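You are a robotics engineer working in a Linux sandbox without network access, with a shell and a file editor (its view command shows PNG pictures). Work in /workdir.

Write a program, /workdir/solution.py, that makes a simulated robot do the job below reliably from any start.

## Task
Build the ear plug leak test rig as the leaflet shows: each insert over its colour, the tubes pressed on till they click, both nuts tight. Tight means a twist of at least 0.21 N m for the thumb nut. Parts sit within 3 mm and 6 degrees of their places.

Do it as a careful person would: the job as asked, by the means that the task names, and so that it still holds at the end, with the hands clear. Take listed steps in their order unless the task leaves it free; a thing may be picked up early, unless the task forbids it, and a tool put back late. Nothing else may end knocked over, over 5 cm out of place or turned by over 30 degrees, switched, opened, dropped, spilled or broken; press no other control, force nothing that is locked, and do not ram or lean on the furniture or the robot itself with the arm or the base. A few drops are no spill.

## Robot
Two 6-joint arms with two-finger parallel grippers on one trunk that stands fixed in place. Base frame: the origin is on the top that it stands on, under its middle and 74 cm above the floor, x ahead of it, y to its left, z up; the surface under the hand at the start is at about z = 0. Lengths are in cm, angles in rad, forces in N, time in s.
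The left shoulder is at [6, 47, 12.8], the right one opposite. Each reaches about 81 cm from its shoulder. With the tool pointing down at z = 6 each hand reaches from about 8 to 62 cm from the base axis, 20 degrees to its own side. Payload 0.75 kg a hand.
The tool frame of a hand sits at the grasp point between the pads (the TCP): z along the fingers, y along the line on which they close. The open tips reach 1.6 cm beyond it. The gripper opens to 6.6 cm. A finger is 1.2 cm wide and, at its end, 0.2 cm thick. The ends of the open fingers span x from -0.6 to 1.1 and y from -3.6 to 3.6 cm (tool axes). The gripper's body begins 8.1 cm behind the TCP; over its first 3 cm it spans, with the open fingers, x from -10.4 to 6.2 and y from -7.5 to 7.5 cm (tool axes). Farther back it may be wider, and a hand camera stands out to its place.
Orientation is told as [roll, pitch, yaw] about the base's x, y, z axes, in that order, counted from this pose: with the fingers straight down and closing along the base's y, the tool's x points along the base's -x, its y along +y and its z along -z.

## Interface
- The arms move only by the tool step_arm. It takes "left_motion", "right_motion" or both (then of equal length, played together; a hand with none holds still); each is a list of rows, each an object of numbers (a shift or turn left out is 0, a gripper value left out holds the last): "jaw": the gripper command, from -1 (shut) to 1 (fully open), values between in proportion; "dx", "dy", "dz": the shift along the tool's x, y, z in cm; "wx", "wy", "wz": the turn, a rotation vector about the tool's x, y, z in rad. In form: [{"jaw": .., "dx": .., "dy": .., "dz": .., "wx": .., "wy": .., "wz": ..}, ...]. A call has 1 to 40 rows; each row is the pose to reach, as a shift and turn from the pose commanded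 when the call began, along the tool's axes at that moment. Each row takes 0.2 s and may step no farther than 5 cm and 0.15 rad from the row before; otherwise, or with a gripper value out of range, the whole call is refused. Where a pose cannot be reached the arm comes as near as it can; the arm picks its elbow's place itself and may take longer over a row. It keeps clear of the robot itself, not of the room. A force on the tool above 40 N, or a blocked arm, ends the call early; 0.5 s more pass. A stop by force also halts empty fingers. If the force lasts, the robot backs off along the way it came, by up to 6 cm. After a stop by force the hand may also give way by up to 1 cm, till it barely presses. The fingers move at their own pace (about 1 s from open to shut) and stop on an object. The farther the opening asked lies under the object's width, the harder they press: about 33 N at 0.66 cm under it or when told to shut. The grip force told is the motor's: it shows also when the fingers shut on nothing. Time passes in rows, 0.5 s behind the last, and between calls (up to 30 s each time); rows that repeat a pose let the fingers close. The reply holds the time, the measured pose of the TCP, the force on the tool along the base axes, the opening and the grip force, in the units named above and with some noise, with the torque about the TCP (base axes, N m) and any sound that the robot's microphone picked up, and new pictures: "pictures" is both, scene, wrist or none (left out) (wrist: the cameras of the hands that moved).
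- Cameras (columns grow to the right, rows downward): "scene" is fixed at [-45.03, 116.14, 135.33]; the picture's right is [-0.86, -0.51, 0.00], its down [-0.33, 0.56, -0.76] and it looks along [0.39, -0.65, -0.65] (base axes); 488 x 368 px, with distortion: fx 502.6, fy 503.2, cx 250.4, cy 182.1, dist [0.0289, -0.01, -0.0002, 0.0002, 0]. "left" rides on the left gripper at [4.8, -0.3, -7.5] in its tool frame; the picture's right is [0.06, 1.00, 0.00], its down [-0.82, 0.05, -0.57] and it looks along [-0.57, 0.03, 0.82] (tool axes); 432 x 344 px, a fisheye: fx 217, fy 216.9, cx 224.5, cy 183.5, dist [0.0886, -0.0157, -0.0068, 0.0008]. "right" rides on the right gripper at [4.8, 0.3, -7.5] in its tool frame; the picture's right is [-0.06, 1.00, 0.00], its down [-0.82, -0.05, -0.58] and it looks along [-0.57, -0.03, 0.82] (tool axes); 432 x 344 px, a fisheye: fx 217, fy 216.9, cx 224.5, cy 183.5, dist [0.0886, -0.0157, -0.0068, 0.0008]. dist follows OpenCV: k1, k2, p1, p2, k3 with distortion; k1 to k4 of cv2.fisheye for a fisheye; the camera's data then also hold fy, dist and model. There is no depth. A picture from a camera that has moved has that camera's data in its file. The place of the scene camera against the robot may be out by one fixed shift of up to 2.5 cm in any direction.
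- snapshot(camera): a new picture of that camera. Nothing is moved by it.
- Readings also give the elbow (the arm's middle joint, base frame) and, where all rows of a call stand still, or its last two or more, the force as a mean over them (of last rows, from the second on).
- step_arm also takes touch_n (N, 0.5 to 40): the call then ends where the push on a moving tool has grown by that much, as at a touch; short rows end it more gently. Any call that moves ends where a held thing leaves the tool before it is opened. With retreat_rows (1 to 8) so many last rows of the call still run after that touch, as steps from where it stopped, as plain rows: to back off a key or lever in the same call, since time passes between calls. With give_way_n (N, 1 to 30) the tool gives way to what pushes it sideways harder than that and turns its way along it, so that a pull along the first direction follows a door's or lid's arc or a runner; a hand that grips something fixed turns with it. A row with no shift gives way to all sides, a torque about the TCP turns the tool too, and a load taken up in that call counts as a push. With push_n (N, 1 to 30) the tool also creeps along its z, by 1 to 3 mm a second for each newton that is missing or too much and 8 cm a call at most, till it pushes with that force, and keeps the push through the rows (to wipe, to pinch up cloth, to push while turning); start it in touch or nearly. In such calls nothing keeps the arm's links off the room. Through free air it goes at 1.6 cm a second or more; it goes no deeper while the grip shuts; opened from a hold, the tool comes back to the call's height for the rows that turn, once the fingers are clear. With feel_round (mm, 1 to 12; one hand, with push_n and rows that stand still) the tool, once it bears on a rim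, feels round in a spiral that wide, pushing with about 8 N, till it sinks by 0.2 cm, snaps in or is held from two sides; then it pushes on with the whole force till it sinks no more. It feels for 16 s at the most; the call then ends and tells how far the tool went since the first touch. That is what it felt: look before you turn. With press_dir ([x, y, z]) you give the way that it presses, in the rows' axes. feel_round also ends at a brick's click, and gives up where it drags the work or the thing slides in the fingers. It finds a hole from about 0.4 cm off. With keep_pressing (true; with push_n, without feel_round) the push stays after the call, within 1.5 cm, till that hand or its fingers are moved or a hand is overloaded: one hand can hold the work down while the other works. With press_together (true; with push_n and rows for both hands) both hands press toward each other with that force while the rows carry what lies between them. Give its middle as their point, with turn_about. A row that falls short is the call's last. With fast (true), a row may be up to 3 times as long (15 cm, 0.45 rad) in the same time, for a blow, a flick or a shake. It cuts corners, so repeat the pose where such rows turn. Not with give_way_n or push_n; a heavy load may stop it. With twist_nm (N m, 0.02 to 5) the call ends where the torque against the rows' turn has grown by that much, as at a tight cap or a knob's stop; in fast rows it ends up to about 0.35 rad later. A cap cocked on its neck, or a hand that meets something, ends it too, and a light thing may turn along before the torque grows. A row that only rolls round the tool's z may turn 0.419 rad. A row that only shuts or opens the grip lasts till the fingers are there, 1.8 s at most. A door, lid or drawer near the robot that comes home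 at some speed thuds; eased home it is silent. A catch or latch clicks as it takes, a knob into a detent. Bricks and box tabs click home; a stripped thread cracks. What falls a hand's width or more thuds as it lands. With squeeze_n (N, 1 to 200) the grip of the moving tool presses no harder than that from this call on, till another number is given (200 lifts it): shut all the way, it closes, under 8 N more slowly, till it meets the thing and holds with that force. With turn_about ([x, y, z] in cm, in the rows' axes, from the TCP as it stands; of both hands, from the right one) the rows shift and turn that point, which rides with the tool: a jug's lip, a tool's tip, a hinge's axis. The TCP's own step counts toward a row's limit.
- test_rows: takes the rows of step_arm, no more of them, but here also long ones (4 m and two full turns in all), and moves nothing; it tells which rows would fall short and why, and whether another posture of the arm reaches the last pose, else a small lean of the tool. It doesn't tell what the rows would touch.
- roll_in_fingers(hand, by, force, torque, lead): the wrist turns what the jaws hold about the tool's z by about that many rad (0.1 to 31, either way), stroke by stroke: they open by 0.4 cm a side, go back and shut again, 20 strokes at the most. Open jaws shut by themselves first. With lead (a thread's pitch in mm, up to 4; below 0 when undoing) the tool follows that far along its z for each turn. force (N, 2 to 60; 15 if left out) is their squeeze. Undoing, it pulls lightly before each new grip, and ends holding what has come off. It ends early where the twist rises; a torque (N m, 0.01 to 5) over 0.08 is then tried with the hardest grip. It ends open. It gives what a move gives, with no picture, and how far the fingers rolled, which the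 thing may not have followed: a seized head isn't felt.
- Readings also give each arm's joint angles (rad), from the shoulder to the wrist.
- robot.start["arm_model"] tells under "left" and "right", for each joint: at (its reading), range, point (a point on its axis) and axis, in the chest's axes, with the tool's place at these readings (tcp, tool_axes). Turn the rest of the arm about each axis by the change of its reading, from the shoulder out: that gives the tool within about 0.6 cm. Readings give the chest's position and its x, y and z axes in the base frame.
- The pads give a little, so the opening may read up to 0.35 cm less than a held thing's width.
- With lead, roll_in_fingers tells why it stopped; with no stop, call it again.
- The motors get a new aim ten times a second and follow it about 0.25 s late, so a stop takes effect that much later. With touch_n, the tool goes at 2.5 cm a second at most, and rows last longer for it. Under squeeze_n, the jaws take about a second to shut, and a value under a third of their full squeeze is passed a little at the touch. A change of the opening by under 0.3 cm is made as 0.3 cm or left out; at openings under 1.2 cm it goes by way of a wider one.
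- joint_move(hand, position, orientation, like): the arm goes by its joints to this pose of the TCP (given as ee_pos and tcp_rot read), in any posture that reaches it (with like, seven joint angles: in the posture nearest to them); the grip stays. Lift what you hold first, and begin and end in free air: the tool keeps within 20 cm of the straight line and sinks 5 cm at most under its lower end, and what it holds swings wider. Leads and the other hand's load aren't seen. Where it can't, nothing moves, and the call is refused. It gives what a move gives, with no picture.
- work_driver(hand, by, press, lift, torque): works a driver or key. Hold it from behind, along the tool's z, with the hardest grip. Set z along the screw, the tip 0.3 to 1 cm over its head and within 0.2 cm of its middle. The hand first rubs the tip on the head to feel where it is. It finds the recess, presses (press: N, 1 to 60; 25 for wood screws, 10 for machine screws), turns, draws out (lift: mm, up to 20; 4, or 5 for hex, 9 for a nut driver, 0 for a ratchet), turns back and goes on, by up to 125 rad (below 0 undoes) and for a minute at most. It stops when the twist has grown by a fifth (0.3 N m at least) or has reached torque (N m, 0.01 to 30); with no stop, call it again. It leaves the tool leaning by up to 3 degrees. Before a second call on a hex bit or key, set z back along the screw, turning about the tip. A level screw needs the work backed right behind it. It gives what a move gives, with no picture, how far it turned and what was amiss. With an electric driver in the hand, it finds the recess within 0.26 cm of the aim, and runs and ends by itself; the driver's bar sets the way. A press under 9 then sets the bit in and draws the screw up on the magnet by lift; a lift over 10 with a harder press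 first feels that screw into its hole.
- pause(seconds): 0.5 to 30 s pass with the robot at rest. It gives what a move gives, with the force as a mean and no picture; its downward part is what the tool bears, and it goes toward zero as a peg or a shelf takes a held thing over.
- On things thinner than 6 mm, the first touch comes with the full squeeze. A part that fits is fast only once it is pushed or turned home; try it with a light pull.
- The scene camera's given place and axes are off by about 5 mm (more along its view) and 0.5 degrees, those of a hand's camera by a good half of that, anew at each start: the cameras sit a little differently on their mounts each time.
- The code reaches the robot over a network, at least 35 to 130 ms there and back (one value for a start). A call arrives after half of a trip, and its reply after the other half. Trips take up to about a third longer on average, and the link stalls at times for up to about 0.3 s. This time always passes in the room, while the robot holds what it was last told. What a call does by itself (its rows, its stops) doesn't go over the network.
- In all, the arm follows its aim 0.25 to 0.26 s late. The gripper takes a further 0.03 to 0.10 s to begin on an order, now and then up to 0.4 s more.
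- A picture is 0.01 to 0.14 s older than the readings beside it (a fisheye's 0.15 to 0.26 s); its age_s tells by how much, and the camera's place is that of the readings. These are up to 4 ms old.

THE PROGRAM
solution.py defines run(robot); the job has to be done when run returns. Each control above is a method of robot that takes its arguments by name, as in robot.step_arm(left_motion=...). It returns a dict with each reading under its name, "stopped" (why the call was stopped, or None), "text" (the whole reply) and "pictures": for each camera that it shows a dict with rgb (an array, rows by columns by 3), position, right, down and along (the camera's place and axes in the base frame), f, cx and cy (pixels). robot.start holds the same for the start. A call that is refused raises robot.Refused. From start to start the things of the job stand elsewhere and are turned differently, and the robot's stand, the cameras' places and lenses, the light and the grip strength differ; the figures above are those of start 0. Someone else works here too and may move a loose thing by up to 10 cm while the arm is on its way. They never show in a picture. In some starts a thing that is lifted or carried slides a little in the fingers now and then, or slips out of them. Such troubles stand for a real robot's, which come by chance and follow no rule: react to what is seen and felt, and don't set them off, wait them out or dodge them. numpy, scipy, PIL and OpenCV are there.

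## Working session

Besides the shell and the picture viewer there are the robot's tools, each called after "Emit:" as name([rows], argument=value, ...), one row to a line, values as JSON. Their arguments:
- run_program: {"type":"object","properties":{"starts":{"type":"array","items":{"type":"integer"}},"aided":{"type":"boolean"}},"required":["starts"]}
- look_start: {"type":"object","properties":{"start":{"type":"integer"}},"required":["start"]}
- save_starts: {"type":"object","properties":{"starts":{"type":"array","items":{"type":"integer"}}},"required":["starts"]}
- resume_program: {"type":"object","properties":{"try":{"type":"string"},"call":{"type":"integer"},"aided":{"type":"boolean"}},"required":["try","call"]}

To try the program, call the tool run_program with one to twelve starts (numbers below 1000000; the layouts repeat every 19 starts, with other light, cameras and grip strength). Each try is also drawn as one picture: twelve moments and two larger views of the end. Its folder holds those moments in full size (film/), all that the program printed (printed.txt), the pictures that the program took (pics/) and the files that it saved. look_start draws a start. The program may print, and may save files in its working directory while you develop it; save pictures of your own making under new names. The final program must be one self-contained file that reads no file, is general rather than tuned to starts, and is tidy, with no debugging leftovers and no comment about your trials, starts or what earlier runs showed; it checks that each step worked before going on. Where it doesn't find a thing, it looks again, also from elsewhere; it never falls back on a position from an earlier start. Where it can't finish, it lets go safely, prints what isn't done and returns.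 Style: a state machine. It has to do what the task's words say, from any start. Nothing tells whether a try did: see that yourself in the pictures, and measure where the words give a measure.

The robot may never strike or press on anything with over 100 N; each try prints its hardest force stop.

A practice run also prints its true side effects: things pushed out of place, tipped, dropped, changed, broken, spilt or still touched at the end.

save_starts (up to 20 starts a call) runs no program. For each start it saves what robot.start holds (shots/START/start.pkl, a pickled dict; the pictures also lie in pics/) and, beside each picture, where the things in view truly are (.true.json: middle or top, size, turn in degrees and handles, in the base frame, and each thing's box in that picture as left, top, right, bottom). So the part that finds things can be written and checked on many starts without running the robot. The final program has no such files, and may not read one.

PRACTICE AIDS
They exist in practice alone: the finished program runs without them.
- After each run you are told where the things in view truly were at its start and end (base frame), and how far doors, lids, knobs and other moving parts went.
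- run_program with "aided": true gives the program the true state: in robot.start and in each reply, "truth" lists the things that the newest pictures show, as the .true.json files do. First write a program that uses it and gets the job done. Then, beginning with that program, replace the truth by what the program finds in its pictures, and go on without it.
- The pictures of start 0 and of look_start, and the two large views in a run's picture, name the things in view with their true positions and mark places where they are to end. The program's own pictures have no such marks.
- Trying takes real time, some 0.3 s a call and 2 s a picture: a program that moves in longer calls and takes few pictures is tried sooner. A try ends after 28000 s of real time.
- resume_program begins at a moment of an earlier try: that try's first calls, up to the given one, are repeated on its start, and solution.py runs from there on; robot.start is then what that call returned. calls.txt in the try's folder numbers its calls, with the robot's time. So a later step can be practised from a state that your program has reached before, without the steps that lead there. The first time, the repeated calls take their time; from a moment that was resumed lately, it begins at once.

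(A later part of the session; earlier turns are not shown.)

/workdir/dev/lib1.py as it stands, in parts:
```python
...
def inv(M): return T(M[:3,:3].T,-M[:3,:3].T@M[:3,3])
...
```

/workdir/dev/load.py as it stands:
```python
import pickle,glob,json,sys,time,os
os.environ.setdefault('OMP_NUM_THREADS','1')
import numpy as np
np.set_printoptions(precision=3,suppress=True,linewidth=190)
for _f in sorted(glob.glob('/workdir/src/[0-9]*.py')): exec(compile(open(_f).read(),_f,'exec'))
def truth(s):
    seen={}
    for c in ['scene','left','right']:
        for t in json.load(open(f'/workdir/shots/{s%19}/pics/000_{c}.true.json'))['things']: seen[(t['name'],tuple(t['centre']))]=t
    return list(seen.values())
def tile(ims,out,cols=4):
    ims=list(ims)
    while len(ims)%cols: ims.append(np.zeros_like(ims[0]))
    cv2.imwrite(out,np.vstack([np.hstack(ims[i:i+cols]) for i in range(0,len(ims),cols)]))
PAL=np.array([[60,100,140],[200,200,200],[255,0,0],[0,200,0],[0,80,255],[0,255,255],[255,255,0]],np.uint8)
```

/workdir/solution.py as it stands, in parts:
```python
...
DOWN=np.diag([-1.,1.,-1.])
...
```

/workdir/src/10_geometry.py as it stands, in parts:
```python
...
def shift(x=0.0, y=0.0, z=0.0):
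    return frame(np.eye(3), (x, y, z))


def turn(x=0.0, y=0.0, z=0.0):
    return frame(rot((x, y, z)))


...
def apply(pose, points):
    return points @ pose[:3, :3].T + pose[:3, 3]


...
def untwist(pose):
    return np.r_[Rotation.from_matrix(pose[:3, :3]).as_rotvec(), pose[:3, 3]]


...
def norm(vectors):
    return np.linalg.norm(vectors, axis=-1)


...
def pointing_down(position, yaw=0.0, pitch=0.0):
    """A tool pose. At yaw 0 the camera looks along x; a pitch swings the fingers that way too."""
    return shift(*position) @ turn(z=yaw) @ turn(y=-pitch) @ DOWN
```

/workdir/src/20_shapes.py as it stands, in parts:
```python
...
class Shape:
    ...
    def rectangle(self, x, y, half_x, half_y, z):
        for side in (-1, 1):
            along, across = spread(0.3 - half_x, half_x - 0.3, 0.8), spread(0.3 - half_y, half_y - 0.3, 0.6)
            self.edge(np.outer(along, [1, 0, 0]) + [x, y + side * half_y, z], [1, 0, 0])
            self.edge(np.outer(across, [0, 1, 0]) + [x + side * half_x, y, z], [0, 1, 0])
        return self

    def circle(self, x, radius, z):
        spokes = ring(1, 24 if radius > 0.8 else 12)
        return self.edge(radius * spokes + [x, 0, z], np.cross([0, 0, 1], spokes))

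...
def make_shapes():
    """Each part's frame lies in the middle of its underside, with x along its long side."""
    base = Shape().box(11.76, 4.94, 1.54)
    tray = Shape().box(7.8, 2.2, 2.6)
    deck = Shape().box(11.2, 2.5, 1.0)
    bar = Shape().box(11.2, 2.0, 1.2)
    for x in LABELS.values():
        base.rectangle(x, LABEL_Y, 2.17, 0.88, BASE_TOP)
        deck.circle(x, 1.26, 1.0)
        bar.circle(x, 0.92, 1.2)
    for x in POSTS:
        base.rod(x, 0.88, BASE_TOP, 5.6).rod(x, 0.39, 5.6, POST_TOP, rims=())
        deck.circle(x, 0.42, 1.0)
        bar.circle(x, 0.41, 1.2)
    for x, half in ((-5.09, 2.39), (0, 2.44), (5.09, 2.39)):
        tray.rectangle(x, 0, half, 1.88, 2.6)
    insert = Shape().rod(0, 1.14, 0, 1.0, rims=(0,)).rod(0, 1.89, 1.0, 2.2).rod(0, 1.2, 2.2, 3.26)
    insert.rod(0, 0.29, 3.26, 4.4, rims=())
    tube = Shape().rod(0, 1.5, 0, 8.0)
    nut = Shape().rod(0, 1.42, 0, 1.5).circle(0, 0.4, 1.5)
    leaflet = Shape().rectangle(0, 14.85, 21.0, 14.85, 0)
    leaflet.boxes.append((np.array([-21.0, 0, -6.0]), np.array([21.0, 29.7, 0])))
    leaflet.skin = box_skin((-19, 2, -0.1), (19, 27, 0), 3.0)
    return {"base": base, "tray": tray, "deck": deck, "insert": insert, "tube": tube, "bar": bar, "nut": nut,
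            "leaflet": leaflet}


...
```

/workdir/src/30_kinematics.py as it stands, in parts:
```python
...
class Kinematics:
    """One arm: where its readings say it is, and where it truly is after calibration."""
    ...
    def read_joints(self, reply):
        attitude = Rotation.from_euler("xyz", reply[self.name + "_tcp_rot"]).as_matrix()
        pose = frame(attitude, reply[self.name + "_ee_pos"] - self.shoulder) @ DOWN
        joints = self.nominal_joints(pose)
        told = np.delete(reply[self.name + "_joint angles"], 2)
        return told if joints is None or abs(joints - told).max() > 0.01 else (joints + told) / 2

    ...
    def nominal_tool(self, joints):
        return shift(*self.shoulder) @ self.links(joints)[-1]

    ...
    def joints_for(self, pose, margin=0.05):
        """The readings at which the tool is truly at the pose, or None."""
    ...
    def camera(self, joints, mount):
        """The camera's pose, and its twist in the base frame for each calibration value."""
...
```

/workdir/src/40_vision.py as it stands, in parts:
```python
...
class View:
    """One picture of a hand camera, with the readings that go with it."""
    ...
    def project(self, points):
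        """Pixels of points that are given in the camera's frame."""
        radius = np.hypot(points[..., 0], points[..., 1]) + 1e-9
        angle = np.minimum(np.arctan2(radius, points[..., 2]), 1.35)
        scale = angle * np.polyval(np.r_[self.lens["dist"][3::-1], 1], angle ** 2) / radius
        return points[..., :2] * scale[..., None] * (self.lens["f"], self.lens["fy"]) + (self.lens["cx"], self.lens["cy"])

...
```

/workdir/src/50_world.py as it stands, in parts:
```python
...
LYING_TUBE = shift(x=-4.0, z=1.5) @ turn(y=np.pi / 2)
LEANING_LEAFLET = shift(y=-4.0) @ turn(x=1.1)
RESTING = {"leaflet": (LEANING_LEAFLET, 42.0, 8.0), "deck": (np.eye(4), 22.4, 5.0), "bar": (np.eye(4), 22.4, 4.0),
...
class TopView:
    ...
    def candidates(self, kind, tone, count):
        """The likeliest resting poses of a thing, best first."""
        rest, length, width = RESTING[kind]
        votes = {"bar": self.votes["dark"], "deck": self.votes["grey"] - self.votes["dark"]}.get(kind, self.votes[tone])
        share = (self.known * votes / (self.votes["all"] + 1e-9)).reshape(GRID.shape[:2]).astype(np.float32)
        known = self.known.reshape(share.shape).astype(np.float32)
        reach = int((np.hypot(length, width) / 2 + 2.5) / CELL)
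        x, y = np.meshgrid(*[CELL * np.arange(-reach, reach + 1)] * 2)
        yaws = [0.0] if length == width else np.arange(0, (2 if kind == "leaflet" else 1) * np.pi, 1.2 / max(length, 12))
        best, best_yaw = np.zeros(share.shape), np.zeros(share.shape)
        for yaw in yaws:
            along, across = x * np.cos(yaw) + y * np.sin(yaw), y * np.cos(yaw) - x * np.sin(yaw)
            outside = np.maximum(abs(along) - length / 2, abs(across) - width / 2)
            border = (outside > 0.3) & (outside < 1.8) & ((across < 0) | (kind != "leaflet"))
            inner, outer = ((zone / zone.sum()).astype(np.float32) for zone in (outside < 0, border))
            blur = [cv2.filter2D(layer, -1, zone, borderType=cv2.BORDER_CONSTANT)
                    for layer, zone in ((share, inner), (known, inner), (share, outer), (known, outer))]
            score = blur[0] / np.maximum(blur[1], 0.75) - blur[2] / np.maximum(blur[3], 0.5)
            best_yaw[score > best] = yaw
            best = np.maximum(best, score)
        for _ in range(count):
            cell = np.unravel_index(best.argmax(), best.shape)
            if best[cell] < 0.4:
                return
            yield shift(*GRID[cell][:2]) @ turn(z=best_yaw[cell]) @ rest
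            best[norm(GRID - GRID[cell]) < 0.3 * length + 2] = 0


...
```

View /workdir/dev/m.png

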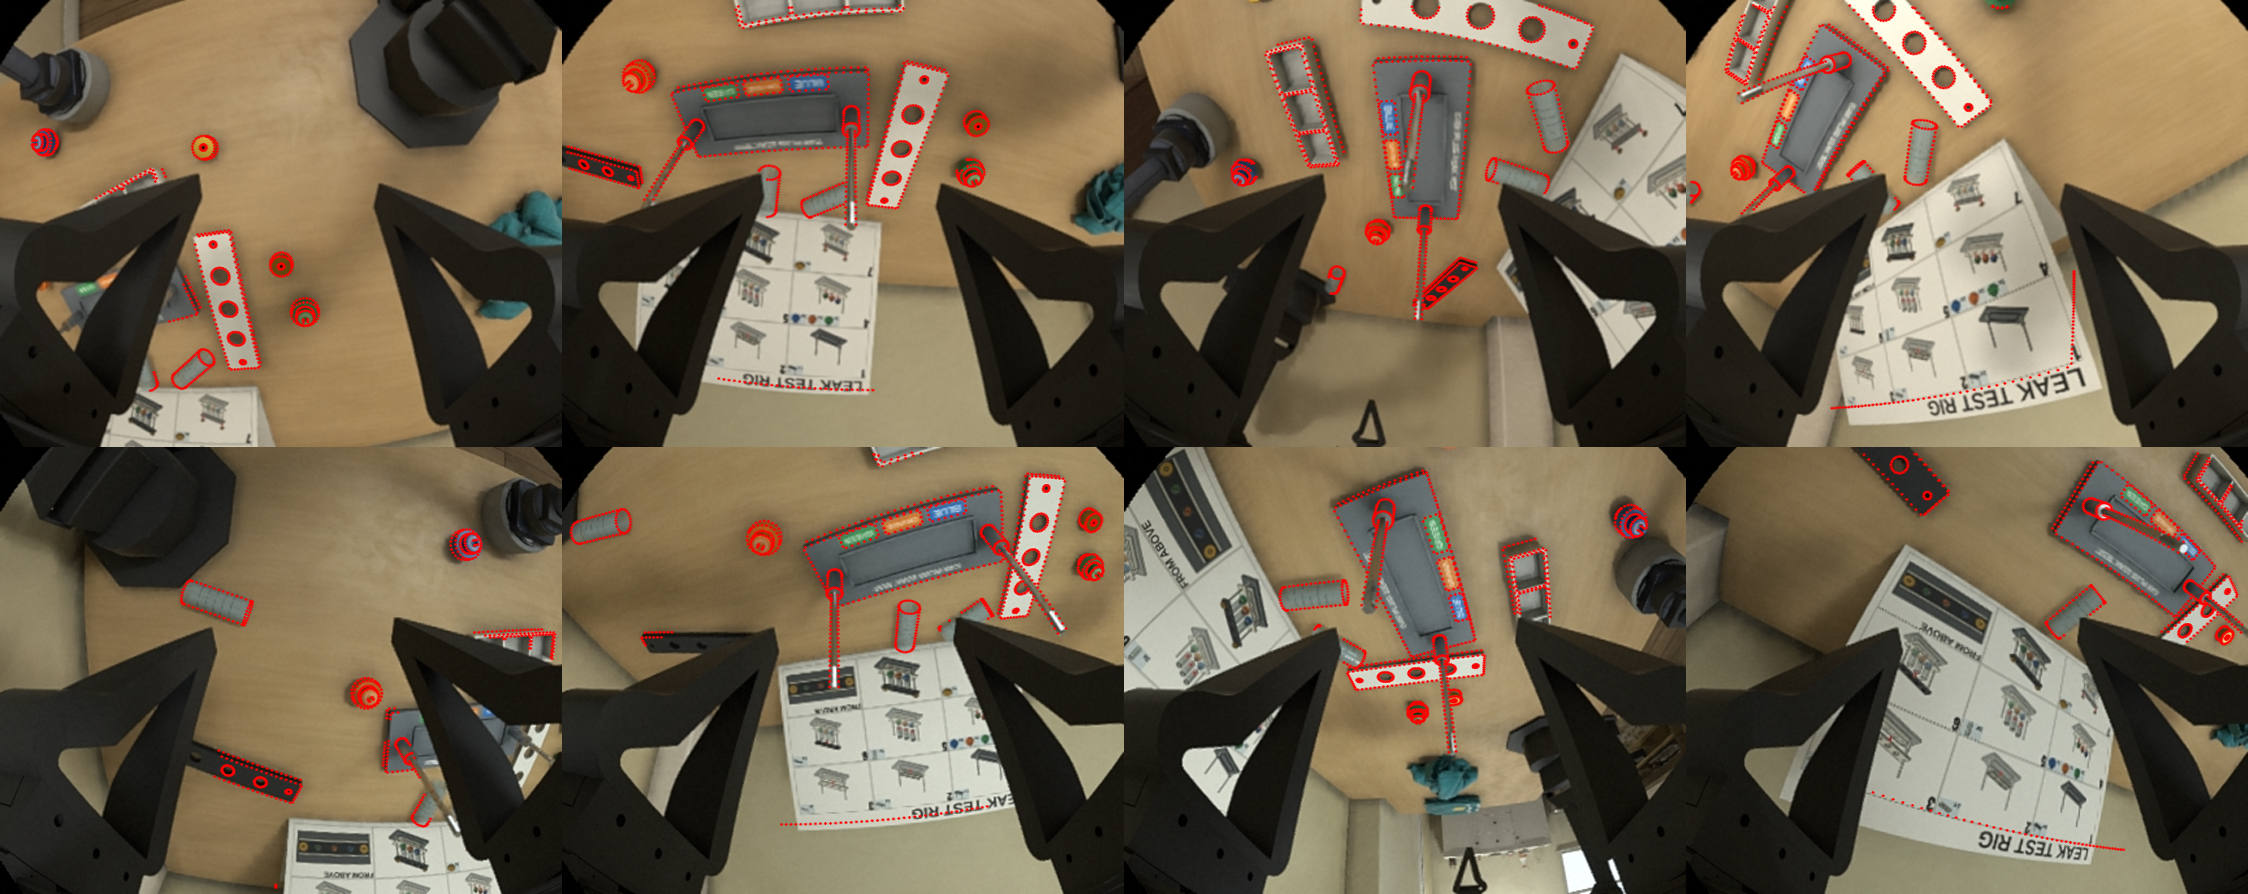

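```bash
cd /workdir; cat > dev/t4.py <<'E'
exec(open('/workdir/dev/load.py').read())
for s in range(19):
    print(s,[(t['name'],t['centre'],t['size'],t['yaw'],t['tilt']) for t in truth(s) if 'leaf' in t['name']])
E
python dev/t4.py
```

```text
0 []
1 []
2 [('leak rig leaflet', [53.1, -3.1, 13.3], [42.0, 19.3, 26.5], -90.0, 0)]
3 [('leak rig leaflet', [55.4, -4.0, 13.3], [42.0, 19.3, 26.5], -90.0, 0)]
4 [('leak rig leaflet', [54.8, -5.0, 13.3], [42.0, 19.3, 26.5], -90.0, 0)]
5 []
6 [('leak rig leaflet', [60.4, -9.0, 13.3], [42.0, 19.3, 26.5], -90.0, 0)]
7 [('leak rig leaflet', [54.1, -5.1, 13.3], [42.0, 19.3, 26.5], -95.0, 0)]
8 []
9 []
10 [('leak rig leaflet', [55.4, -4.0, 13.3], [42.0, 19.3, 26.5], -90.0, 0)]
11 [('leak rig leaflet', [53.8, -11.1, 13.3], [42.0, 19.3, 26.5], -95.0, 0)]
12 []
13 []
14 []
15 [('leak rig leaflet', [60.4, -4.0, 13.3], [42.0, 19.3, 26.5], -90.0, 0)]
16 []
17 [('leak rig leaflet', [55.4, -4.0, 13.3], [42.0, 19.3, 26.5], -90.0, 0)]
18 [('leak rig leaflet', [60.4, -9.0, 13.3], [42.0, 19.3, 26.5], -90.0, 0)]
```

```bash
cd /workdir; cat > dev/t4.py <<'E'
exec(open('/workdir/dev/load.py').read())
d='runs/007_start21';log=pickle.load(open(d+'/log.pkl','rb'));arms={h:Kinematics(h) for h in('left','right')}
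cal,_=pickle.load(open(d+'/tcams.pkl','rb'))
for h in arms: arms[h].errors=cal[h][0].copy()
V=[View(arms[h],r) for n,k,r in log[1:] for h in arms if h in r.get('pictures',{})][:16]
ims=[];k=1.5
M=shift(53.1,-3.1,0)@turn(z=-np.pi/2)
for i in(3,4,7,11,12,15):
    v=V[i];o=cv2.resize(v.lens['rgb'][...,::-1],None,fx=k,fy=k,interpolation=cv2.INTER_CUBIC);C=inv(v.camera())
    for lean,col in((1.1,(0,0,255)),):
        P=apply(C@M@shift(y=-9.65)@turn(x=lean),SHAPES['leaflet'].points)
        for u in v.project(P): cv2.circle(o,tuple((((u+.5)*k-.5)*16).astype(int)),16,col,-1,cv2.LINE_AA,4)
    ims.append(o)
tile(ims,'dev/m.png',3)
E
python dev/t4.py
```

```text
(no output)
```

View /workdir/dev/m.png

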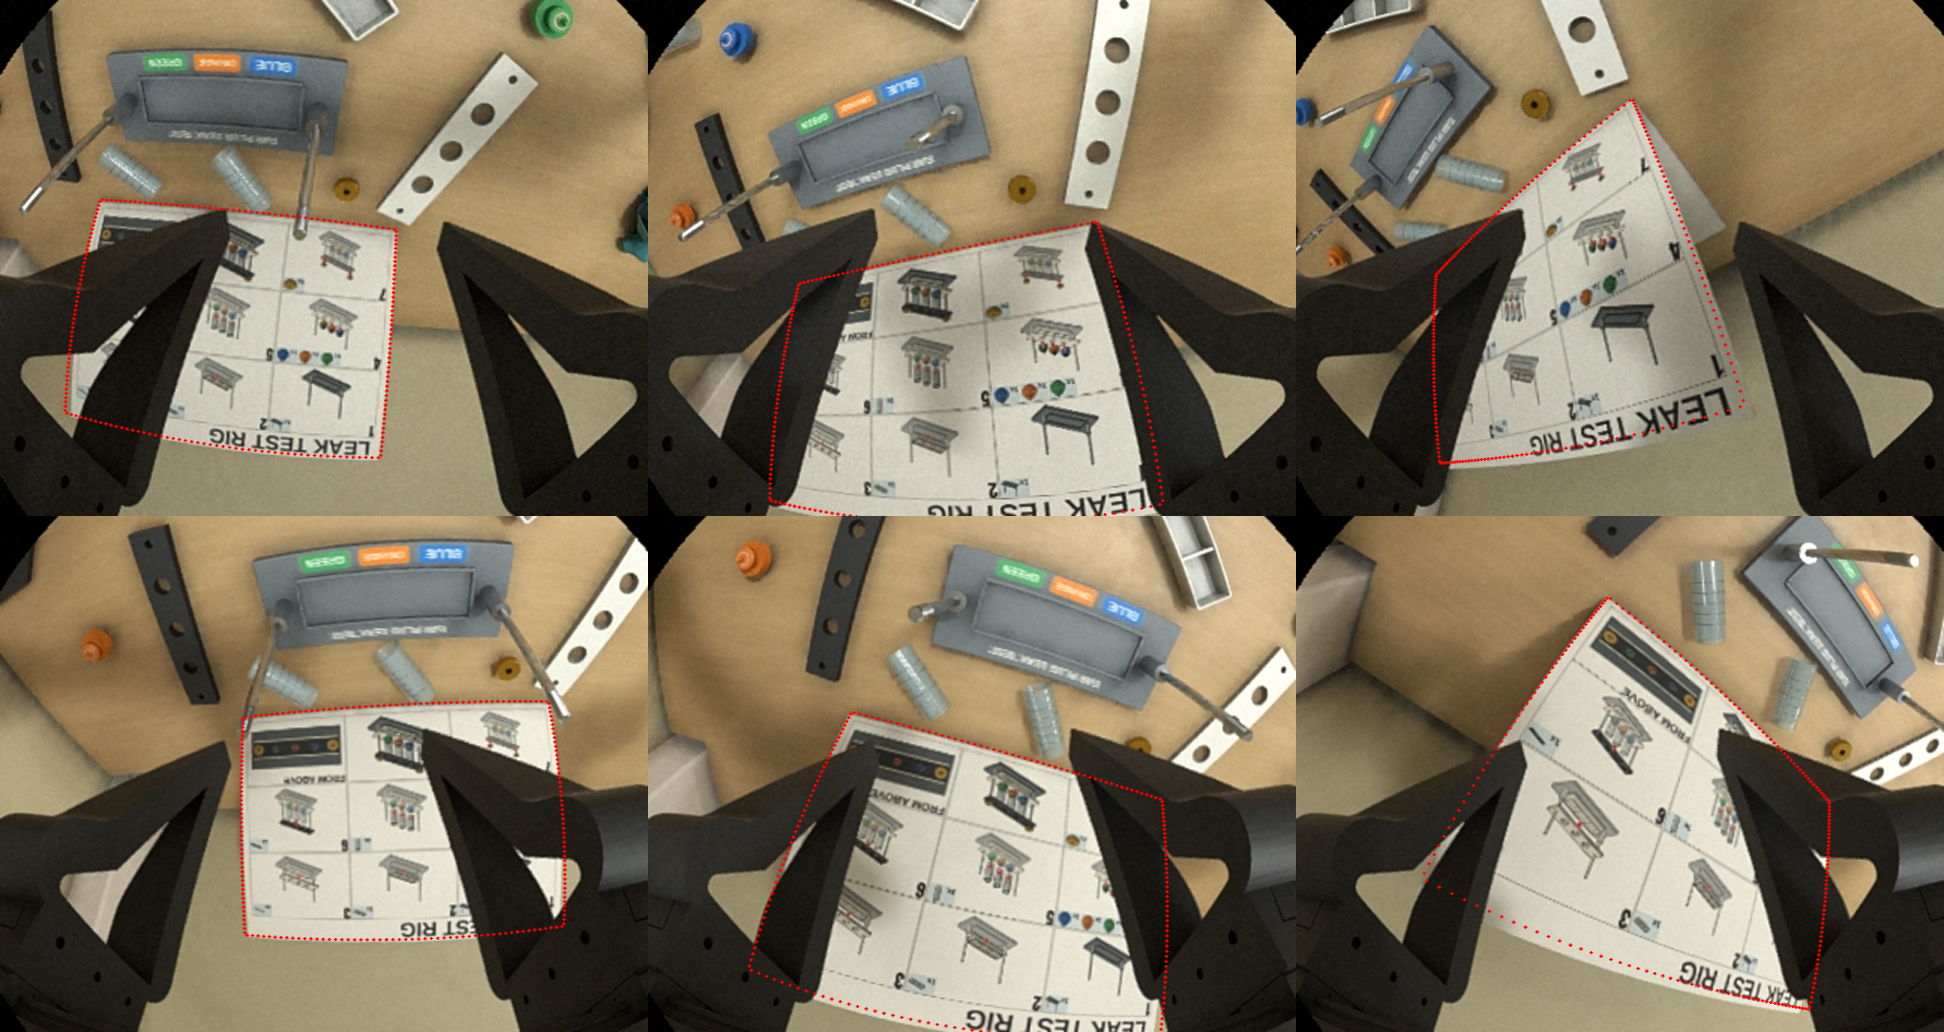

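```bash
cd /workdir; python - <<'E'
p='src/20_shapes.py';s=open(p).read()
s=s.replace("rectangle(0, 14.85, 21.0, 14.85, 0)","rectangle(0, 14.1, 21.0, 14.1, 0)").replace("np.array([21.0, 29.7, 0])","np.array([21.0, 28.2, 0])").replace("(19, 27, 0)","(19, 26, 0)")
open(p,'w').write(s)
p='src/50_world.py';s=open(p).read()
s=s.replace("turn(x=1.1)","turn(x=1.222)")
s=s.replace("""        yaws = [0.0] if length == width else np.arange(0, (2 if kind == "leaflet" else 1) * np.pi, 1.2 / max(length, 12))
""","""        yaws = [0.0] if length == width else np.arange(-np.pi, 0, 2.0 / max(length, 15))
""")
open(p,'w').write(s)
E
(python dev/t3.py runs/007_start{19,21,24,25,27} > /tmp/a.txt 2>&1 &  python dev/t3.py runs/007_start{28,31,33,35,37} runs/006_start1 > /tmp/b.txt 2>&1; wait); cat /tmp/a.txt /tmp/b.txt
```

```text
19 lllllrrr 13 t 3.5 0.2 12.4 5.0 bas 1.2/0.4(16,0.84,0.9) lea 562.0/-89.8(14,0.88,1.0) dec 0.8/0.2(13,0.99,0.9) bar 2.9/-0.1(5,0.93,0.9) tra 1.2/0.7(10,0.78,1.0) tub 0.8(11,0.79,1.0) tub 2.6(10,0.90,1.0) tub 4.2(6,0.81,1.0) ins 1.2(7,0.78,0.8) ins 2.3(9,0.78,0.9) ins 0.8(5,0.78,1.0) nut 0.4(5,0.84,0.9) nut 1.0(7,0.86,1.0)
21 llrr 13 t 2.8 0.8 9.9 4.4 bas 6.1/-0.6(14,0.85,0.9) lea 49.6/-0.5(15,0.82,1.0) dec 5.4/-0.6(10,1.00,0.9) bar 7.7/-0.2(9,0.92,0.9) tra 4.1/-0.2(6,0.84,1.0) tub 6.0(4,0.86,0.9) tub 7.5(11,0.82,1.0) tub 6.6(14,0.77,1.0) ins 5.4(5,0.77,0.8) ins 8.5(10,0.76,1.0) ins 3.1(5,0.70,0.8) nut 5.9(11,0.84,0.9) nut 3.2(4,0.80,0.9)
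24 llllllrrr 13 t 3.1 0.5 11.2 5.6 bas 5.0/-0.8(14,0.89,0.9) lea 518.3/89.4(16,0.80,1.0) dec 7.8/-1.0(6,0.98,0.9) bar 3.1/-1.1(5,0.88,0.9) tra 4.7/-0.9(11,0.89,1.0) tub 3.1(6,0.80,1.0) tub 4.9(12,0.92,1.0) tub 6.0(14,0.83,1.0) ins 3.1(7,0.77,0.9) ins 3.6(9,0.78,0.9) ins 8.1(7,0.73,1.0) nut 6.3(11,0.86,1.0) nut 4.3(5,0.78,0.9)
25 llr 13 t 2.1 0.8 11.3 6.2 bas 3.8/-0.6(14,0.89,0.9) lea 41.2/-0.6(15,0.78,1.0) dec 7.2/-0.4(7,0.95,0.9) bar 2.6/-0.2(6,0.91,0.9) tra 3.7/-0.1(6,0.82,1.0) tub 1.7(11,0.74,1.0) tub 3.8(11,0.75,1.0) tub 6.0(12,0.74,1.0) ins 5.8(11,0.68,0.8) ins 2.9(7,0.74,1.0) ins 6.6(8,0.71,1.0) nut 6.5(9,0.82,0.9) nut 6.0(8,0.84,1.0)
27 lllrrr 13 t 3.2 1.0 13.3 4.9 bas 0.4/0.6(15,0.87,0.9) lea 535.1/89.4(14,0.81,1.0) dec 1.4/0.2(13,0.99,0.9) bar 1.5/-0.1(5,0.92,0.9) tra 0.8/0.1(13,0.82,1.0) tub 1.0(6,0.80,0.9) tub 0.4(11,0.79,1.0) tub 1.2(5,0.65,1.0) ins 0.1(9,0.76,0.9) ins 0.8(8,0.79,0.9) ins 1.5(11,0.74,1.0) nut 1.1(7,0.88,0.9) nut 1.3(7,0.76,0.9)
28 lrrr 13 t 2.6 1.0 12.2 6.7 bas 2.2/0.4(15,0.85,0.9) lea 492.9/89.6(15,0.94,1.0) dec 3.9/0.0(10,0.93,0.9) bar 4.4/0.8(6,0.86,0.9) tra 1.7/0.1(6,0.83,1.0) tub 2.4(6,0.74,1.0) tub 3.2(10,0.80,1.0) tub 2.7(14,0.78,1.0) ins 3.4(6,0.71,0.8) ins 0.8(3,0.80,0.9) ins 2.7(10,0.69,0.9) nut 1.9(7,0.79,1.0) nut 1.2(3,0.82,1.0)
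31 lllllrr 13 t 2.9 0.2 9.5 5.0 bas 3.3/0.9(14,0.87,0.9) lea 511.1/-89.4(15,0.81,1.0) dec 4.8/0.5(14,0.91,0.9) bar 4.9/0.5(8,0.88,0.9) tra 4.5/0.5(6,0.77,1.0) tub 5.4(6,0.81,1.0) tub 4.7(6,0.78,0.9) tub 5.6(10,0.77,1.0) ins 3.1(6,0.67,0.8) ins 4.5(4,0.70,1.0) ins 2.2(5,0.67,0.8) nut 4.0(3,0.89,1.0) nut 0.9(6,0.84,0.9)
33 lllllll 13 t 2.8 1.5 14.8 6.6 bas 3.0/0.4(16,0.85,0.9) lea 565.0/-89.9(15,0.87,1.0) dec 2.4/0.5(11,0.95,0.9) bar 1.2/0.4(1,0.75,0.8) tra 2.0/0.2(9,0.78,1.0) tub 2.3(7,0.85,1.0) tub 3.1(10,0.73,1.0) tub 3.3(7,0.73,1.0) ins 0.4(5,0.72,0.8) ins 2.1(9,0.76,1.0) ins 2.3(7,0.71,1.0) nut 3.2(6,0.86,0.9) nut 2.3(14,0.84,1.0)
35 lllllr 13 t 2.9 0.8 10.3 4.4 bas 3.4/0.2(15,0.88,0.9) lea 492.7/-88.3(16,0.80,1.0) dec 4.4/-0.4(11,0.99,0.9) bar 2.5/-0.8(5,0.91,0.9) tra 3.2/-0.5(9,0.83,0.9) tub 2.0(4,0.80,0.9) tub 2.8(6,0.86,1.0) tub 1.3(6,0.78,1.0) ins 2.3(6,0.75,0.8) ins 1.5(6,0.78,1.0) ins 4.8(10,0.78,0.9) nut 5.0(7,0.84,0.9) nut 4.5(4,0.84,0.9)
37 llrrr 13 t 2.8 0.3 11.6 4.9 bas 3.2/-0.3(15,0.86,0.9) lea 44.6/-0.4(15,0.86,1.0) dec 3.6/-0.4(13,1.00,0.9) bar 3.8/-0.7(6,0.91,0.9) tra 3.3/0.8(4,0.80,1.0) tub 4.1(7,0.83,1.0) tub 3.1(10,0.78,1.0) tub 3.9(4,0.88,1.0) ins 3.3(11,0.76,0.8) ins 2.8(8,0.84,0.8) ins 4.6(11,0.73,1.0) nut 2.1(7,0.84,1.0) nut 3.8(7,0.87,1.0)
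1 llllrrrr 13 t 3.5 0.3 10.2 4.9 bas 2.0/-0.2(15,0.85,0.9) lea 566.6/-89.8(15,0.81,1.0) dec 2.5/0.6(9,0.92,0.9) bar 1.0/0.7(9,0.92,0.9) tra 2.4/0.4(6,0.86,1.0) tub 3.0(4,0.79,1.0) tub 2.8(8,0.83,1.0) tub 1.9(4,0.80,1.0) ins 0.9(9,0.75,0.9) ins 2.2(6,0.80,0.9) ins 1.1(13,0.72,0.9) nut 2.7(11,0.79,0.9) nut 1.6(7,0.85,1.0)
```

```bash
cd /workdir; cat > src/60_motion.py <<'E'
# ------------------------------------------------------------------------------------ motion

FRICTION_SLACK = np.array([3, 15, 8, 3, 5, 3]) * 1e-3  # by how much each moving joint trails its command
FULL_OPENING = 6.6


class Arm(Kinematics):
    """Moves one arm along joint paths and makes up for its friction and sag."""

    def __init__(self, name, link):
        super().__init__(name)
        self.link = link
        self.aim = self.joints                       # the readings that the last move was to reach
        self.command = self.nominal_tool(self.aim)   # the pose that the robot was last told
        self.sag = np.zeros(6)                       # command minus reading, at rest
        self.adrift = True                           # the robot has changed its command by itself

    @property
    def joints(self):
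        return self.read_joints(self.link.readings)

    def read(self, name):
        return np.array(self.link.readings[f"{self.name}_{name}"])

    def send(self, commands, jaw=None, picture=False, **options):
        """Plays one row for each set of joint commands; gives the last reply."""
        for first in range(0, len(commands), 40):
            poses = [self.nominal_tool(joints) for joints in commands[first:first + 40]]
            rows = [dict(zip(("wx", "wy", "wz", "dx", "dy", "dz"), untwist(inv(self.command) @ pose).tolist()))
                    for pose in poses]
            if jaw is not None:
                rows = [dict(row, jaw=float(jaw)) for row in rows]
            if picture and first + 40 >= len(commands):
                options["pictures"] = "wrist"
            reply = self.link.call("step_arm", **{self.name + "_motion": rows}, **options)
            self.command = poses[-1]
            if reply["stopped"] or "out of reach" in reply["text"]:
                self.lose_track()
                break
        return reply

    def lose_track(self):
        self.aim = self.joints
        self.command = self.nominal_tool(self.aim)
        self.adrift = True

    def anchor(self):
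        """In free air: tells the robot the present command as an absolute pose."""
        if self.adrift:
            self.aim = self.joints
            self.command = self.nominal_tool(self.aim + self.sag)
            attitude = Rotation.from_matrix((self.command @ inv(DOWN))[:3, :3]).as_euler("xyz")
            self.link.call("joint_move", hand=self.name, position=self.command[:3, 3].tolist(),
                           orientation=attitude.tolist(), like=self.read("joint angles").tolist())
            self.adrift = False

    def follow(self, path, learn=True, **options):
        """Takes the readings through the path, one row for each entry, and rests at its end."""
        steps = np.diff(np.vstack([self.joints, path]), axis=0)
        commands = list(path + self.sag + FRICTION_SLACK * np.clip(steps / 8e-4, -1, 1))
        self.aim = path[-1]
        reply = self.send(commands + [commands[-1]] * 2 + [self.aim + self.sag], **options)
        if learn and not reply["stopped"]:
            self.sag = np.clip(self.sag + 0.7 * (self.aim - self.joints), -0.03, 0.03)
        return reply

    def glide(self, waypoints, step=2.8, **options):
        """Goes by the joints through the waypoints, at most step cm a row, easing in and out."""
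        corners = np.vstack([self.joints, waypoints])
        fine = np.vstack([np.linspace(a, b, 13)[:-1] for a, b in zip(corners, corners[1:])] + [corners[-1]])
        poses = [self.nominal_tool(joints) for joints in fine]
        moves = np.array([untwist(inv(a) @ b) for a, b in zip(poses, poses[1:])])
        rows = np.r_[0, np.cumsum(np.maximum(norm(moves[:, 3:]) / step, norm(moves[:, :3]) / 0.085))]
        pace = np.minimum(1, 0.4 * np.minimum(*np.indices([int(rows[-1]) + 3]) * [[1], [-1]] + [[1], [int(rows[-1]) + 3]]))
        marks = np.cumsum(pace) * rows[-1] / pace.sum()
        return self.follow(np.array([np.interp(marks, rows, column) for column in fine.T]).T, **options)

    def miss(self):
        """How far the tool is from its aim, with turns counted at 10 cm."""
        gap = untwist(inv(self.nominal_tool(self.aim)) @ self.nominal_tool(self.joints))
        return norm(np.r_[10 * gap[:3], gap[3:]])

    def settle(self, tolerance=0.06, tries=5):
        for _ in range(tries):
            if self.miss() < tolerance:
                break
            self.follow(np.array([self.aim]))


class Link:
    """The connection to the robot, with its latest readings."""

    def __init__(self, robot):
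        self.robot, self.readings = robot, dict(robot.start)

    def call(self, name, **arguments):
        reply = getattr(self.robot, name)(**arguments)
        self.readings.update(reply)
        return reply


E
cat > dev/build.py <<'E'
import sys,glob
src=''.join(open(f).read() for f in sorted(glob.glob('/workdir/src/[0-9]*.py'))).rstrip('\n')+'\n'
if len(sys.argv)>1: src+='\n\n'+open('/workdir/dev/harness.py').read()+''.join(open(f).read() for f in sys.argv[1:])
open('/workdir/solution.py','w').write(src)
print(src.count('\n'),'lines')
E
cat > dev/harness.py <<'E'
import pickle,time,traceback
np.set_printoptions(precision=2,suppress=True,linewidth=190)
class Spy:
    def __init__(s,robot): s.robot=robot;s.start=robot.start;s.Refused=robot.Refused;s.log=[('start',{},robot.start)]
    def __getattr__(s,name):
        def f(**k):
            r=getattr(s.robot,name)(**k);s.log.append((name,k,r));return r
        return f
    def save(s): pickle.dump(s.log,open('log.pkl','wb'))
def extra(r): return [l for l in r['text'].split('\n') if not l.startswith(('time','left_','right_','chest','left joints','right joints'))]
E
cat > dev/e1.py <<'E'
def run(robot):
    spy=Spy(robot);link=Link(spy);arms=[Arm(h,link) for h in('left','right')];rng=np.random.default_rng(1);out=[]
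    def rec(a,tag,before):
        e=(a.aim-a.joints);d=(a.nominal_tool(a.joints)-a.nominal_tool(a.aim))[:3,3]
        out.append((a.name,tag,a.aim.copy(),before,a.joints,a.sag.copy(),d,a.read('force'),link.readings['stopped']))
    try:
      for a in arms:
        a.anchor();s=a.side
        for k in range(10):
            P=pointing_down((rng.uniform(22,38),s*rng.uniform(8,26),rng.uniform(25,27)),s*rng.uniform(-1.8,0),rng.uniform(-.1,.3))
            q=a.joints_for(P)
            if q is None: continue
            b=a.joints;a.glide([q]);rec(a,'big',b)
            for i in range(3): b=a.joints;a.follow(np.array([q]));rec(a,'fix%d'%i,b)
            for i in range(4):
                P=shift(z=-1)@P;b=a.joints;a.glide([a.joints_for(P)],step=0.25,**({'touch_n':5} if k%2 else {}));rec(a,'down%d'%i+'t'*(k%2),b)
                if link.readings['stopped']: print(link.readings['stopped'],extra(link.readings));a.anchor()
            for i in range(3):
                P=shift(*rng.normal(size=3)*0.12)@P;b=a.joints;a.follow(np.array([a.joints_for(P)]));rec(a,'tiny',b)
        a.glide([a.joints_for(pointing_down((30,s*45,27)))])
    finally:
        pickle.dump(out,open('out.pkl','wb'));spy.save()
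    for tag in sorted({o[1] for o in out}):
        D=np.array([o[6] for o in out if o[1]==tag]);E=np.array([o[2]-o[4] for o in out if o[1]==tag])
        print(tag,len(D),'mm rms',np.sqrt((D**2).mean(0))*10,'max',abs(D).max(0)*10,'mrad',np.sqrt((E**2).mean(0))*1000)
E
python dev/build.py dev/e1.py
```

```text
866 lines
```

Emit:
run_program(starts=[19])

```text
start 19: the program ran to its end; ended at 433 s after 252 calls; force stops 0; side effects: none; picture: runs/008_start19/film.png
truly, at the start (base frame, cm): leak rig base middle [32.3, -1.0, 9.5], turned -80.0 degrees; drip tray middle [17.8, 3.5, 1.3], turned -78.0 degrees; deck plate middle [35.0, 16.0, 0.5], turned 0.0 degrees; canal insert middle [6.1, -7.5, 2.2], turned -169.0 degrees; canal insert middle [27.0, -17.4, 2.2], turned -14.0 degrees; canal insert middle [36.4, 26.8, 2.2], turned -58.0 degrees; clamp bar middle [41.6, -35.2, 0.6], turned 74.0 degrees; water tube middle [45.5, 7.4, 1.5], turned 37.0 degrees; water tube middle [45.1, -2.0, 1.5], turned -97.0 degrees; water tube middle [17.5, -37.2, 1.5], turned 165.0 degrees; thumb nut middle [29.2, 24.5, 0.8], turned 117.0 degrees; thumb nut middle [12.8, 17.3, 0.8], turned -146.0 degrees; teal swim shirt middle [33.3, 62.0, 3.0], its own corners (two of the hem, then the upper outer ends) [[25.6, 64.1, 0.2], [32.2, 59.1, 0.5], [32.1, 53.4, 0.1], [27.8, 70.9, 0.1]], the middle of its top edge [43.2, 59.5, 0.9], 18% lying open
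truly, at the end (base frame, cm): leak rig base middle [32.3, -1.0, 9.5], turned -80.0 degrees; drip tray middle [17.8, 3.5, 1.3], turned -78.0 degrees; deck plate middle [35.0, 16.0, 0.5], turned 0.0 degrees; canal insert middle [6.1, -7.5, 2.2], turned -169.0 degrees; canal insert middle [27.0, -17.4, 2.2], turned -14.0 degrees; canal insert middle [36.4, 26.8, 2.2], turned -58.0 degrees; clamp bar middle [41.6, -35.2, 0.6], turned 74.0 degrees; water tube middle [45.5, 7.4, 1.5], turned 37.0 degrees; water tube middle [45.1, -2.0, 1.5], turned -97.0 degrees; water tube middle [17.5, -37.2, 1.5], turned 165.0 degrees; thumb nut middle [29.2, 24.5, 0.8], turned 117.0 degrees; thumb nut middle [12.8, 17.3, 0.8], turned -146.0 degrees; teal swim shirt middle [33.3, 62.0, 3.0], its own corners (two of the hem, then the upper outer ends) [[25.6, 64.1, 0.2], [32.2, 59.1, 0.5], [32.1, 53.4, 0.1], [27.8, 70.9, 0.1]], the middle of its top edge [43.2, 59.5, 0.9], 18% lying open
 got"]
stopped in row 4 (right hand): the force on the tool changed by as much as was asked; the commanded pose now lies on the row's line, as far along as the tool got ["stopped in row 4 (right hand): the force on the tool changed by as much as was asked; the commanded pose now lies on the row's line, as far along as the tool got"]
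stopped in row 4 (right hand): the force on the tool changed by as much as was asked; the commanded pose now lies on the row's line, as far along as the tool got ["stopped in row 4 (right hand): the force on the tool changed by as much as was asked; the commanded pose now lies on the row's line, as far along as the tool got"]
stopped in row 4 (right hand): the force on the tool changed by as much as was asked; the commanded pose now lies on the row's line, as far along as the tool got ["stopped in row 4 (right hand): the force on the tool changed by as much as was asked; the commanded pose now lies on the row's line, as far along as the tool got"]
stopped in row 3 (right hand): the force on the tool changed by as much as was asked; the commanded pose now lies on the row's line, as far along as the tool got ["stopped in row 3 (right hand): the force on the tool changed by as much as was asked; the commanded pose now lies on the row's line, as far along as the tool got"]
big 20 mm rms [0.99 1.07 2.68] max [2.47 2.09 6.41] mrad [2.62 6.66 6.65 2.65 3.2  4.16]
down0 10 mm rms [0.81 0.68 2.73] max [1.29 1.67 7.14] mrad [1.57 3.98 4.42 1.54 4.71 3.72]
down0t 10 mm rms [0.14 0.52 1.14] max [0.42 1.25 2.9 ] mrad [0.58 1.72 2.76 0.24 2.62 1.47]
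down1 10 mm rms [0.49 0.32 1.35] max [0.76 0.64 2.71] mrad [1.9  1.79 3.87 1.09 3.78 3.83]
down1t 10 mm rms [0.05 0.06 0.44] max [0.12 0.19 1.3 ] mrad [0.09 0.54 0.89 0.26 0.67 0.15]
down2 10 mm rms [0.22 0.39 1.31] max [0.36 0.72 2.28] mrad [1.44 1.49 4.29 1.79 3.59 2.46]
down2t 10 mm rms [0.03 0.19 0.12] max [0.11 0.61 0.28] mrad [0.5  0.12 0.41 0.18 1.07 1.32]
down3 10 mm rms [0.29 0.72 1.4 ] max [0.64 1.2  3.89] mrad [2.41 1.46 4.07 1.99 2.89 2.61]
down3t 10 mm rms [0.3  0.41 1.78] max [0.72 0.91 5.21] mrad [1.51 2.4  2.94 2.08 1.86 2.36]
fix0 20 mm rms [0.97 0.91 1.32] max [2.5  2.48 3.48] mrad [2.35 3.4  4.72 2.44 3.86 2.08]
fix1 20 mm rms [0.58 0.8  1.43] max [1.27 1.39 4.74] mrad [2.54 2.15 4.6  2.   3.95 4.33]
fix2 20 mm rms [0.5  0.74 1.2 ] max [1.08 1.61 3.45] mrad [1.89 1.56 5.03 1.83 3.91 2.09]
tiny 60 mm rms [0.71 0.85 1.22] max [2.51 2.49 4.2 ] mrad [2.14 4.27 3.93 2.58 3.18 2.75]
```

```bash
cd /workdir; cat > dev/a1.py <<'E'
import pickle,numpy as np
np.set_printoptions(precision=1,suppress=True,linewidth=200,formatter={'float':lambda x:'%5.1f'%x})
out=pickle.load(open('runs/008_start19/out.pkl','rb'))
prev=np.zeros(6)
for o in out[:11]+out[22:33]+out[44:55]:
    print('%-6s'%o[1],'want',np.clip((o[2]-o[3])*1000,-99,99),'over',(o[4]-o[2])*1000,'sag',prev*1000,'F',o[7]);prev=o[5]
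E
python dev/a1.py
```

```text
big    want [ 99.0 -52.3 -99.0 -12.0  99.0  99.0] over [ -1.0  12.4   7.9  -0.5   0.7   1.0] sag [  0.0   0.0   0.0   0.0   0.0   0.0] F [  3.1  -2.0   2.3]
fix0   want [  1.0 -12.4  -7.9   0.5  -0.7  -1.0] over [  1.0  -1.2   7.8   0.1  -0.9  -0.1] sag [  0.7  -8.6  -5.5   0.3  -0.5  -0.7] F [ -1.4   1.2  -2.9]
fix1   want [ -1.0   1.2  -7.8  -0.1   0.9   0.1] over [ -1.4   5.2  -4.8   2.7   3.1  -3.5] sag [ -0.1  -7.8 -11.0   0.3   0.2  -0.6] F [  2.2  -1.9   2.8]
fix2   want [  1.4  -5.2   4.8  -2.7  -3.1   3.5] over [  0.4   2.5  -0.1  -2.1  -0.2  -1.8] sag [  0.9 -11.5  -7.7  -1.6  -2.0   1.8] F [  1.2  -0.6  -0.4]
down0  want [ -0.4  -4.1  35.2   2.2 -33.3   2.3] over [  1.8   3.9   1.0  -0.3  -3.6   0.4] sag [  0.7 -13.2  -7.6  -0.1  -1.8   3.1] F [ -1.5   0.9  -4.2]
down1  want [ -1.8  -4.3  32.8   0.3 -29.8   0.1] over [ -0.1   1.3   2.3   0.7  -3.8   1.2] sag [ -0.6 -15.9  -8.3   0.1   0.7   2.8] F [ -0.1  -0.6  -0.9]
down2  want [  0.1  -0.7  30.4  -0.7 -29.5  -0.7] over [  2.5   0.5  -2.3  -2.2   2.0   3.6] sag [ -0.5 -16.9  -9.9  -0.4   3.4   1.9] F [  1.5  -0.6   0.2]
down3  want [ -2.5   1.2  33.9   2.2 -35.2  -3.1] over [ -2.1  -1.6  -1.4  -1.4   4.0   0.8] sag [ -2.2 -17.2  -8.3   1.2   2.0  -0.6] F [  1.2  -1.0   1.1]
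tiny   want [  2.4   4.1  -3.6   1.4  -1.5  -0.5] over [ -1.1  -3.4   1.1   2.4  -1.1  -3.9] sag [ -0.8 -16.1  -7.3   2.1  -0.8  -1.2] F [ -1.4   1.3  -3.1]
tiny   want [ -0.6   3.7  -1.5  -2.3   1.2   2.1] over [  0.6  -1.3  -1.4  -3.8   1.0   5.1] sag [  0.0 -13.7  -8.0   0.4  -0.1   1.5] F [ -3.4   2.3  -3.1]
tiny   want [  0.0   4.8  -1.9   3.8  -1.4  -4.5] over [ -0.8   2.3  -2.2   4.5   1.7  -4.1] sag [ -0.4 -12.8  -7.1   3.1  -0.8  -2.1] F [  0.0  -0.5   0.0]
big    want [-99.0 -99.0  99.0  99.0  20.8 -99.0] over [ -0.3 -12.1   1.5  -5.0  -0.7   2.8] sag [  0.2 -14.5  -5.6  -0.0  -2.0   0.8] F [ -1.7   0.1  -1.5]
fix0   want [  0.3  12.1  -1.5   5.0   0.7  -2.8] over [ -0.3   0.7   1.1   0.5  -1.3  -3.8] sag [ -0.4 -14.8  -2.6   1.6  -1.4  -0.8] F [ -1.1   0.6  -1.3]
fix1   want [  0.3  -0.7  -1.1  -0.5   1.3   3.8] over [  0.3  -0.4  -1.4  -4.8   4.0   1.4] sag [ -0.2 -15.3  -3.3   1.3  -0.5   1.9] F [  1.4  -1.5   1.0]
fix2   want [ -0.3   0.4   1.4   4.8  -4.0  -1.4] over [ -1.8  -0.7   6.1   2.4  -8.1  -1.1] sag [ -0.4 -15.0  -2.4   4.6  -3.3   0.8] F [ -0.3   0.8  -1.2]
down0  want [  1.8  -1.6  29.4  -2.3 -24.8  -2.5] over [ -1.4   1.7   0.1   2.5   0.7   1.7] sag [  0.9 -14.5  -6.6   2.9   2.4   1.6] F [  1.4  -1.5   1.6]
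down1  want [  1.4  -3.0  34.3  -2.3 -33.7  -5.3] over [  3.4  -1.4   2.7  -2.2  -2.6  -2.0] sag [  1.9 -15.7  -6.7   1.1   1.9   0.4] F [  0.1   0.2  -2.3]
down2  want [ -3.4   1.3  30.8   2.5 -30.6  -1.6] over [  1.6  -0.7  -5.2  -2.3   4.5   4.4] sag [ -0.5 -14.7  -8.6   2.6   3.7   1.8] F [  0.5  -1.7  -1.7]
down3  want [ -1.6   1.7  37.6   2.8 -37.7  -8.1] over [ -5.3  -2.3   6.3   4.2  -2.0  -5.0] sag [ -1.6 -14.2  -4.9   4.3   0.6  -1.3] F [  1.0  -0.7  -1.9]
tiny   want [ -0.2  -4.6  -2.8  -3.7   6.0  -0.0] over [  0.2  -3.6   2.3   0.5   2.5   0.8] sag [  2.1 -12.6  -9.3   1.3   2.0   2.2] F [  0.6  -1.3   0.4]
tiny   want [ -0.6   7.3   1.2  -0.3  -9.4  -2.1] over [  0.9   1.2  -0.3  -0.1   1.1   2.8] sag [  2.0 -10.1 -10.9   1.0   0.2   1.6] F [  1.3  -0.8  -1.0]
tiny   want [ -1.8  -0.8   4.9   0.3  -5.9  -4.3] over [ -0.3   1.8  -5.5   1.0   1.0   0.4] sag [  1.3 -10.9 -10.7   1.1  -0.5  -0.3] F [  0.1   0.4  -1.4]
big    want [-99.0 -97.8  -8.5   8.0  99.0 -99.0] over [ -1.4  -5.6   3.3   2.7  -0.7   1.2] sag [  1.6 -12.2  -6.8   0.4  -1.2  -0.6] F [  1.6  -1.1  -0.1]
fix0   want [  1.4   5.6  -3.3  -2.7   0.7  -1.2] over [ -0.8  -2.5  -4.1   0.8   2.8  -0.8] sag [ -2.5 -21.5  -5.6   1.0  -1.2  -4.9] F [  3.7  -2.1   2.6]
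fix1   want [  0.8   2.5   4.1  -0.8  -2.8   0.8] over [ -1.2  -0.6   2.9  -1.3  -2.5  -0.9] sag [ -2.0 -19.8  -2.7   0.5  -3.2  -4.3] F [  0.6  -2.0   0.9]
fix2   want [  1.2   0.6  -2.9   1.3   2.5   0.9] over [ -0.2  -0.3   1.2   0.7   1.4   1.2] sag [ -1.2 -19.4  -4.8   1.4  -1.5  -3.7] F [  1.4  -1.3  -0.7]
down0  want [  0.2  -4.3  38.2  -0.8 -36.3  -1.3] over [ -0.9   1.8   3.8  -0.4  -4.5  -7.5] sag [ -1.0 -19.2  -5.6   0.9  -2.4  -4.5] F [  0.7   0.0  -1.4]
down1  want [  0.9  -5.2  33.9   0.4 -29.8   7.4] over [ -0.5  -1.5   3.6  -0.2  -6.5  -0.0] sag [ -0.4 -20.5  -8.3   1.1   0.7   0.7] F [  0.2   0.8  -2.3]
down2  want [  0.5  -0.6  32.5   0.2 -27.5  -0.1] over [  0.1   0.3  -6.8   0.5   4.7   1.6] sag [ -0.1 -19.4 -10.8   1.3   5.2   0.7] F [ -0.4  -0.6  -0.8]
down3  want [ -0.1  -1.2  41.3  -0.5 -38.2  -1.7] over [ -1.4   1.0  -0.8   0.8   3.2  -1.3] sag [ -0.1 -19.6  -6.0   1.0   2.0  -0.4] F [  0.1   0.1  -0.8]
tiny   want [  0.6  -1.5   5.5  -0.8  -7.3   0.5] over [  1.1   1.2  -4.6   0.2   3.1   0.6] sag [  0.9 -20.3  -5.4   0.4  -0.3   0.5] F [  2.1  -2.2   1.2]
tiny   want [  0.6  -5.2  11.6  -0.2  -6.0   1.0] over [  1.3   1.5   3.4   0.2  -5.3   0.8] sag [  0.1 -21.1  -2.2   0.3  -2.4   0.1] F [  1.2  -1.0   0.3]
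tiny   want [ -3.6  -2.7   4.6  -0.2  -1.6  -3.2] over [  1.0  -0.0  -1.5  -0.3   1.2   0.0] sag [ -0.8 -22.2  -4.6   0.1   1.3  -0.5] F [  3.8  -4.6   2.7]
```

```bash
cd /workdir; cat dev/x3.py | head -60; head -c 5000 runs/005_start3/printed.txt
```

```text
def run(robot):
    b=Bot(robot);h='right';out=[]
    def rec(tag,r): out.append((tag,h,b.cmd[h].copy(),b.pose(h),r.get(h+'_mean force'),r[h+'_force'],r[h+'_torque'],r['time']))
    P=tool([30,-20,24],0.5)
    b.joint(h,P)
    for k in range(6): rec('still1',b.play(h,[b.cmd[h]],quiet=True))
    for k in range(4): rec('still4',b.play(h,[b.cmd[h]]*4,quiet=True))
    for k in range(8): rec('t.01',b.shift(h,[0.01*(-1)**k,0,0],hold=0,quiet=True))
    for k in range(10): rec('t.05',b.shift(h,[0.05,0,0],hold=0,quiet=True))
    for k in range(10): rec('t.1h3',b.shift(h,[0.1,0,0],hold=3,quiet=True))
    for k in range(8): rec('t.4',b.shift(h,[0.4,0,0],hold=0,quiet=True))
    for k in range(10): rec('t-.3h5',b.shift(h,[-0.3,0,0],hold=5,quiet=True))
    for k in range(10): rec('slow',b.shift(h,[-0.3,0,0],v=0.05,hold=0,quiet=True))
    for k in range(10): rec('touch',b.shift(h,[0.3,0,0],hold=0,touch_n=20,quiet=True))
    pickle.dump(out,open('out.pkl','wb'));b.save()
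1 right cmd [ 30. -20.  24.] err [ 0.06 -0.21  0.51] [ 0.42 -0.42 -0.29] F [1.6, 0.2, 3.2] w 6.59 0.1 t 2.0 None []
```

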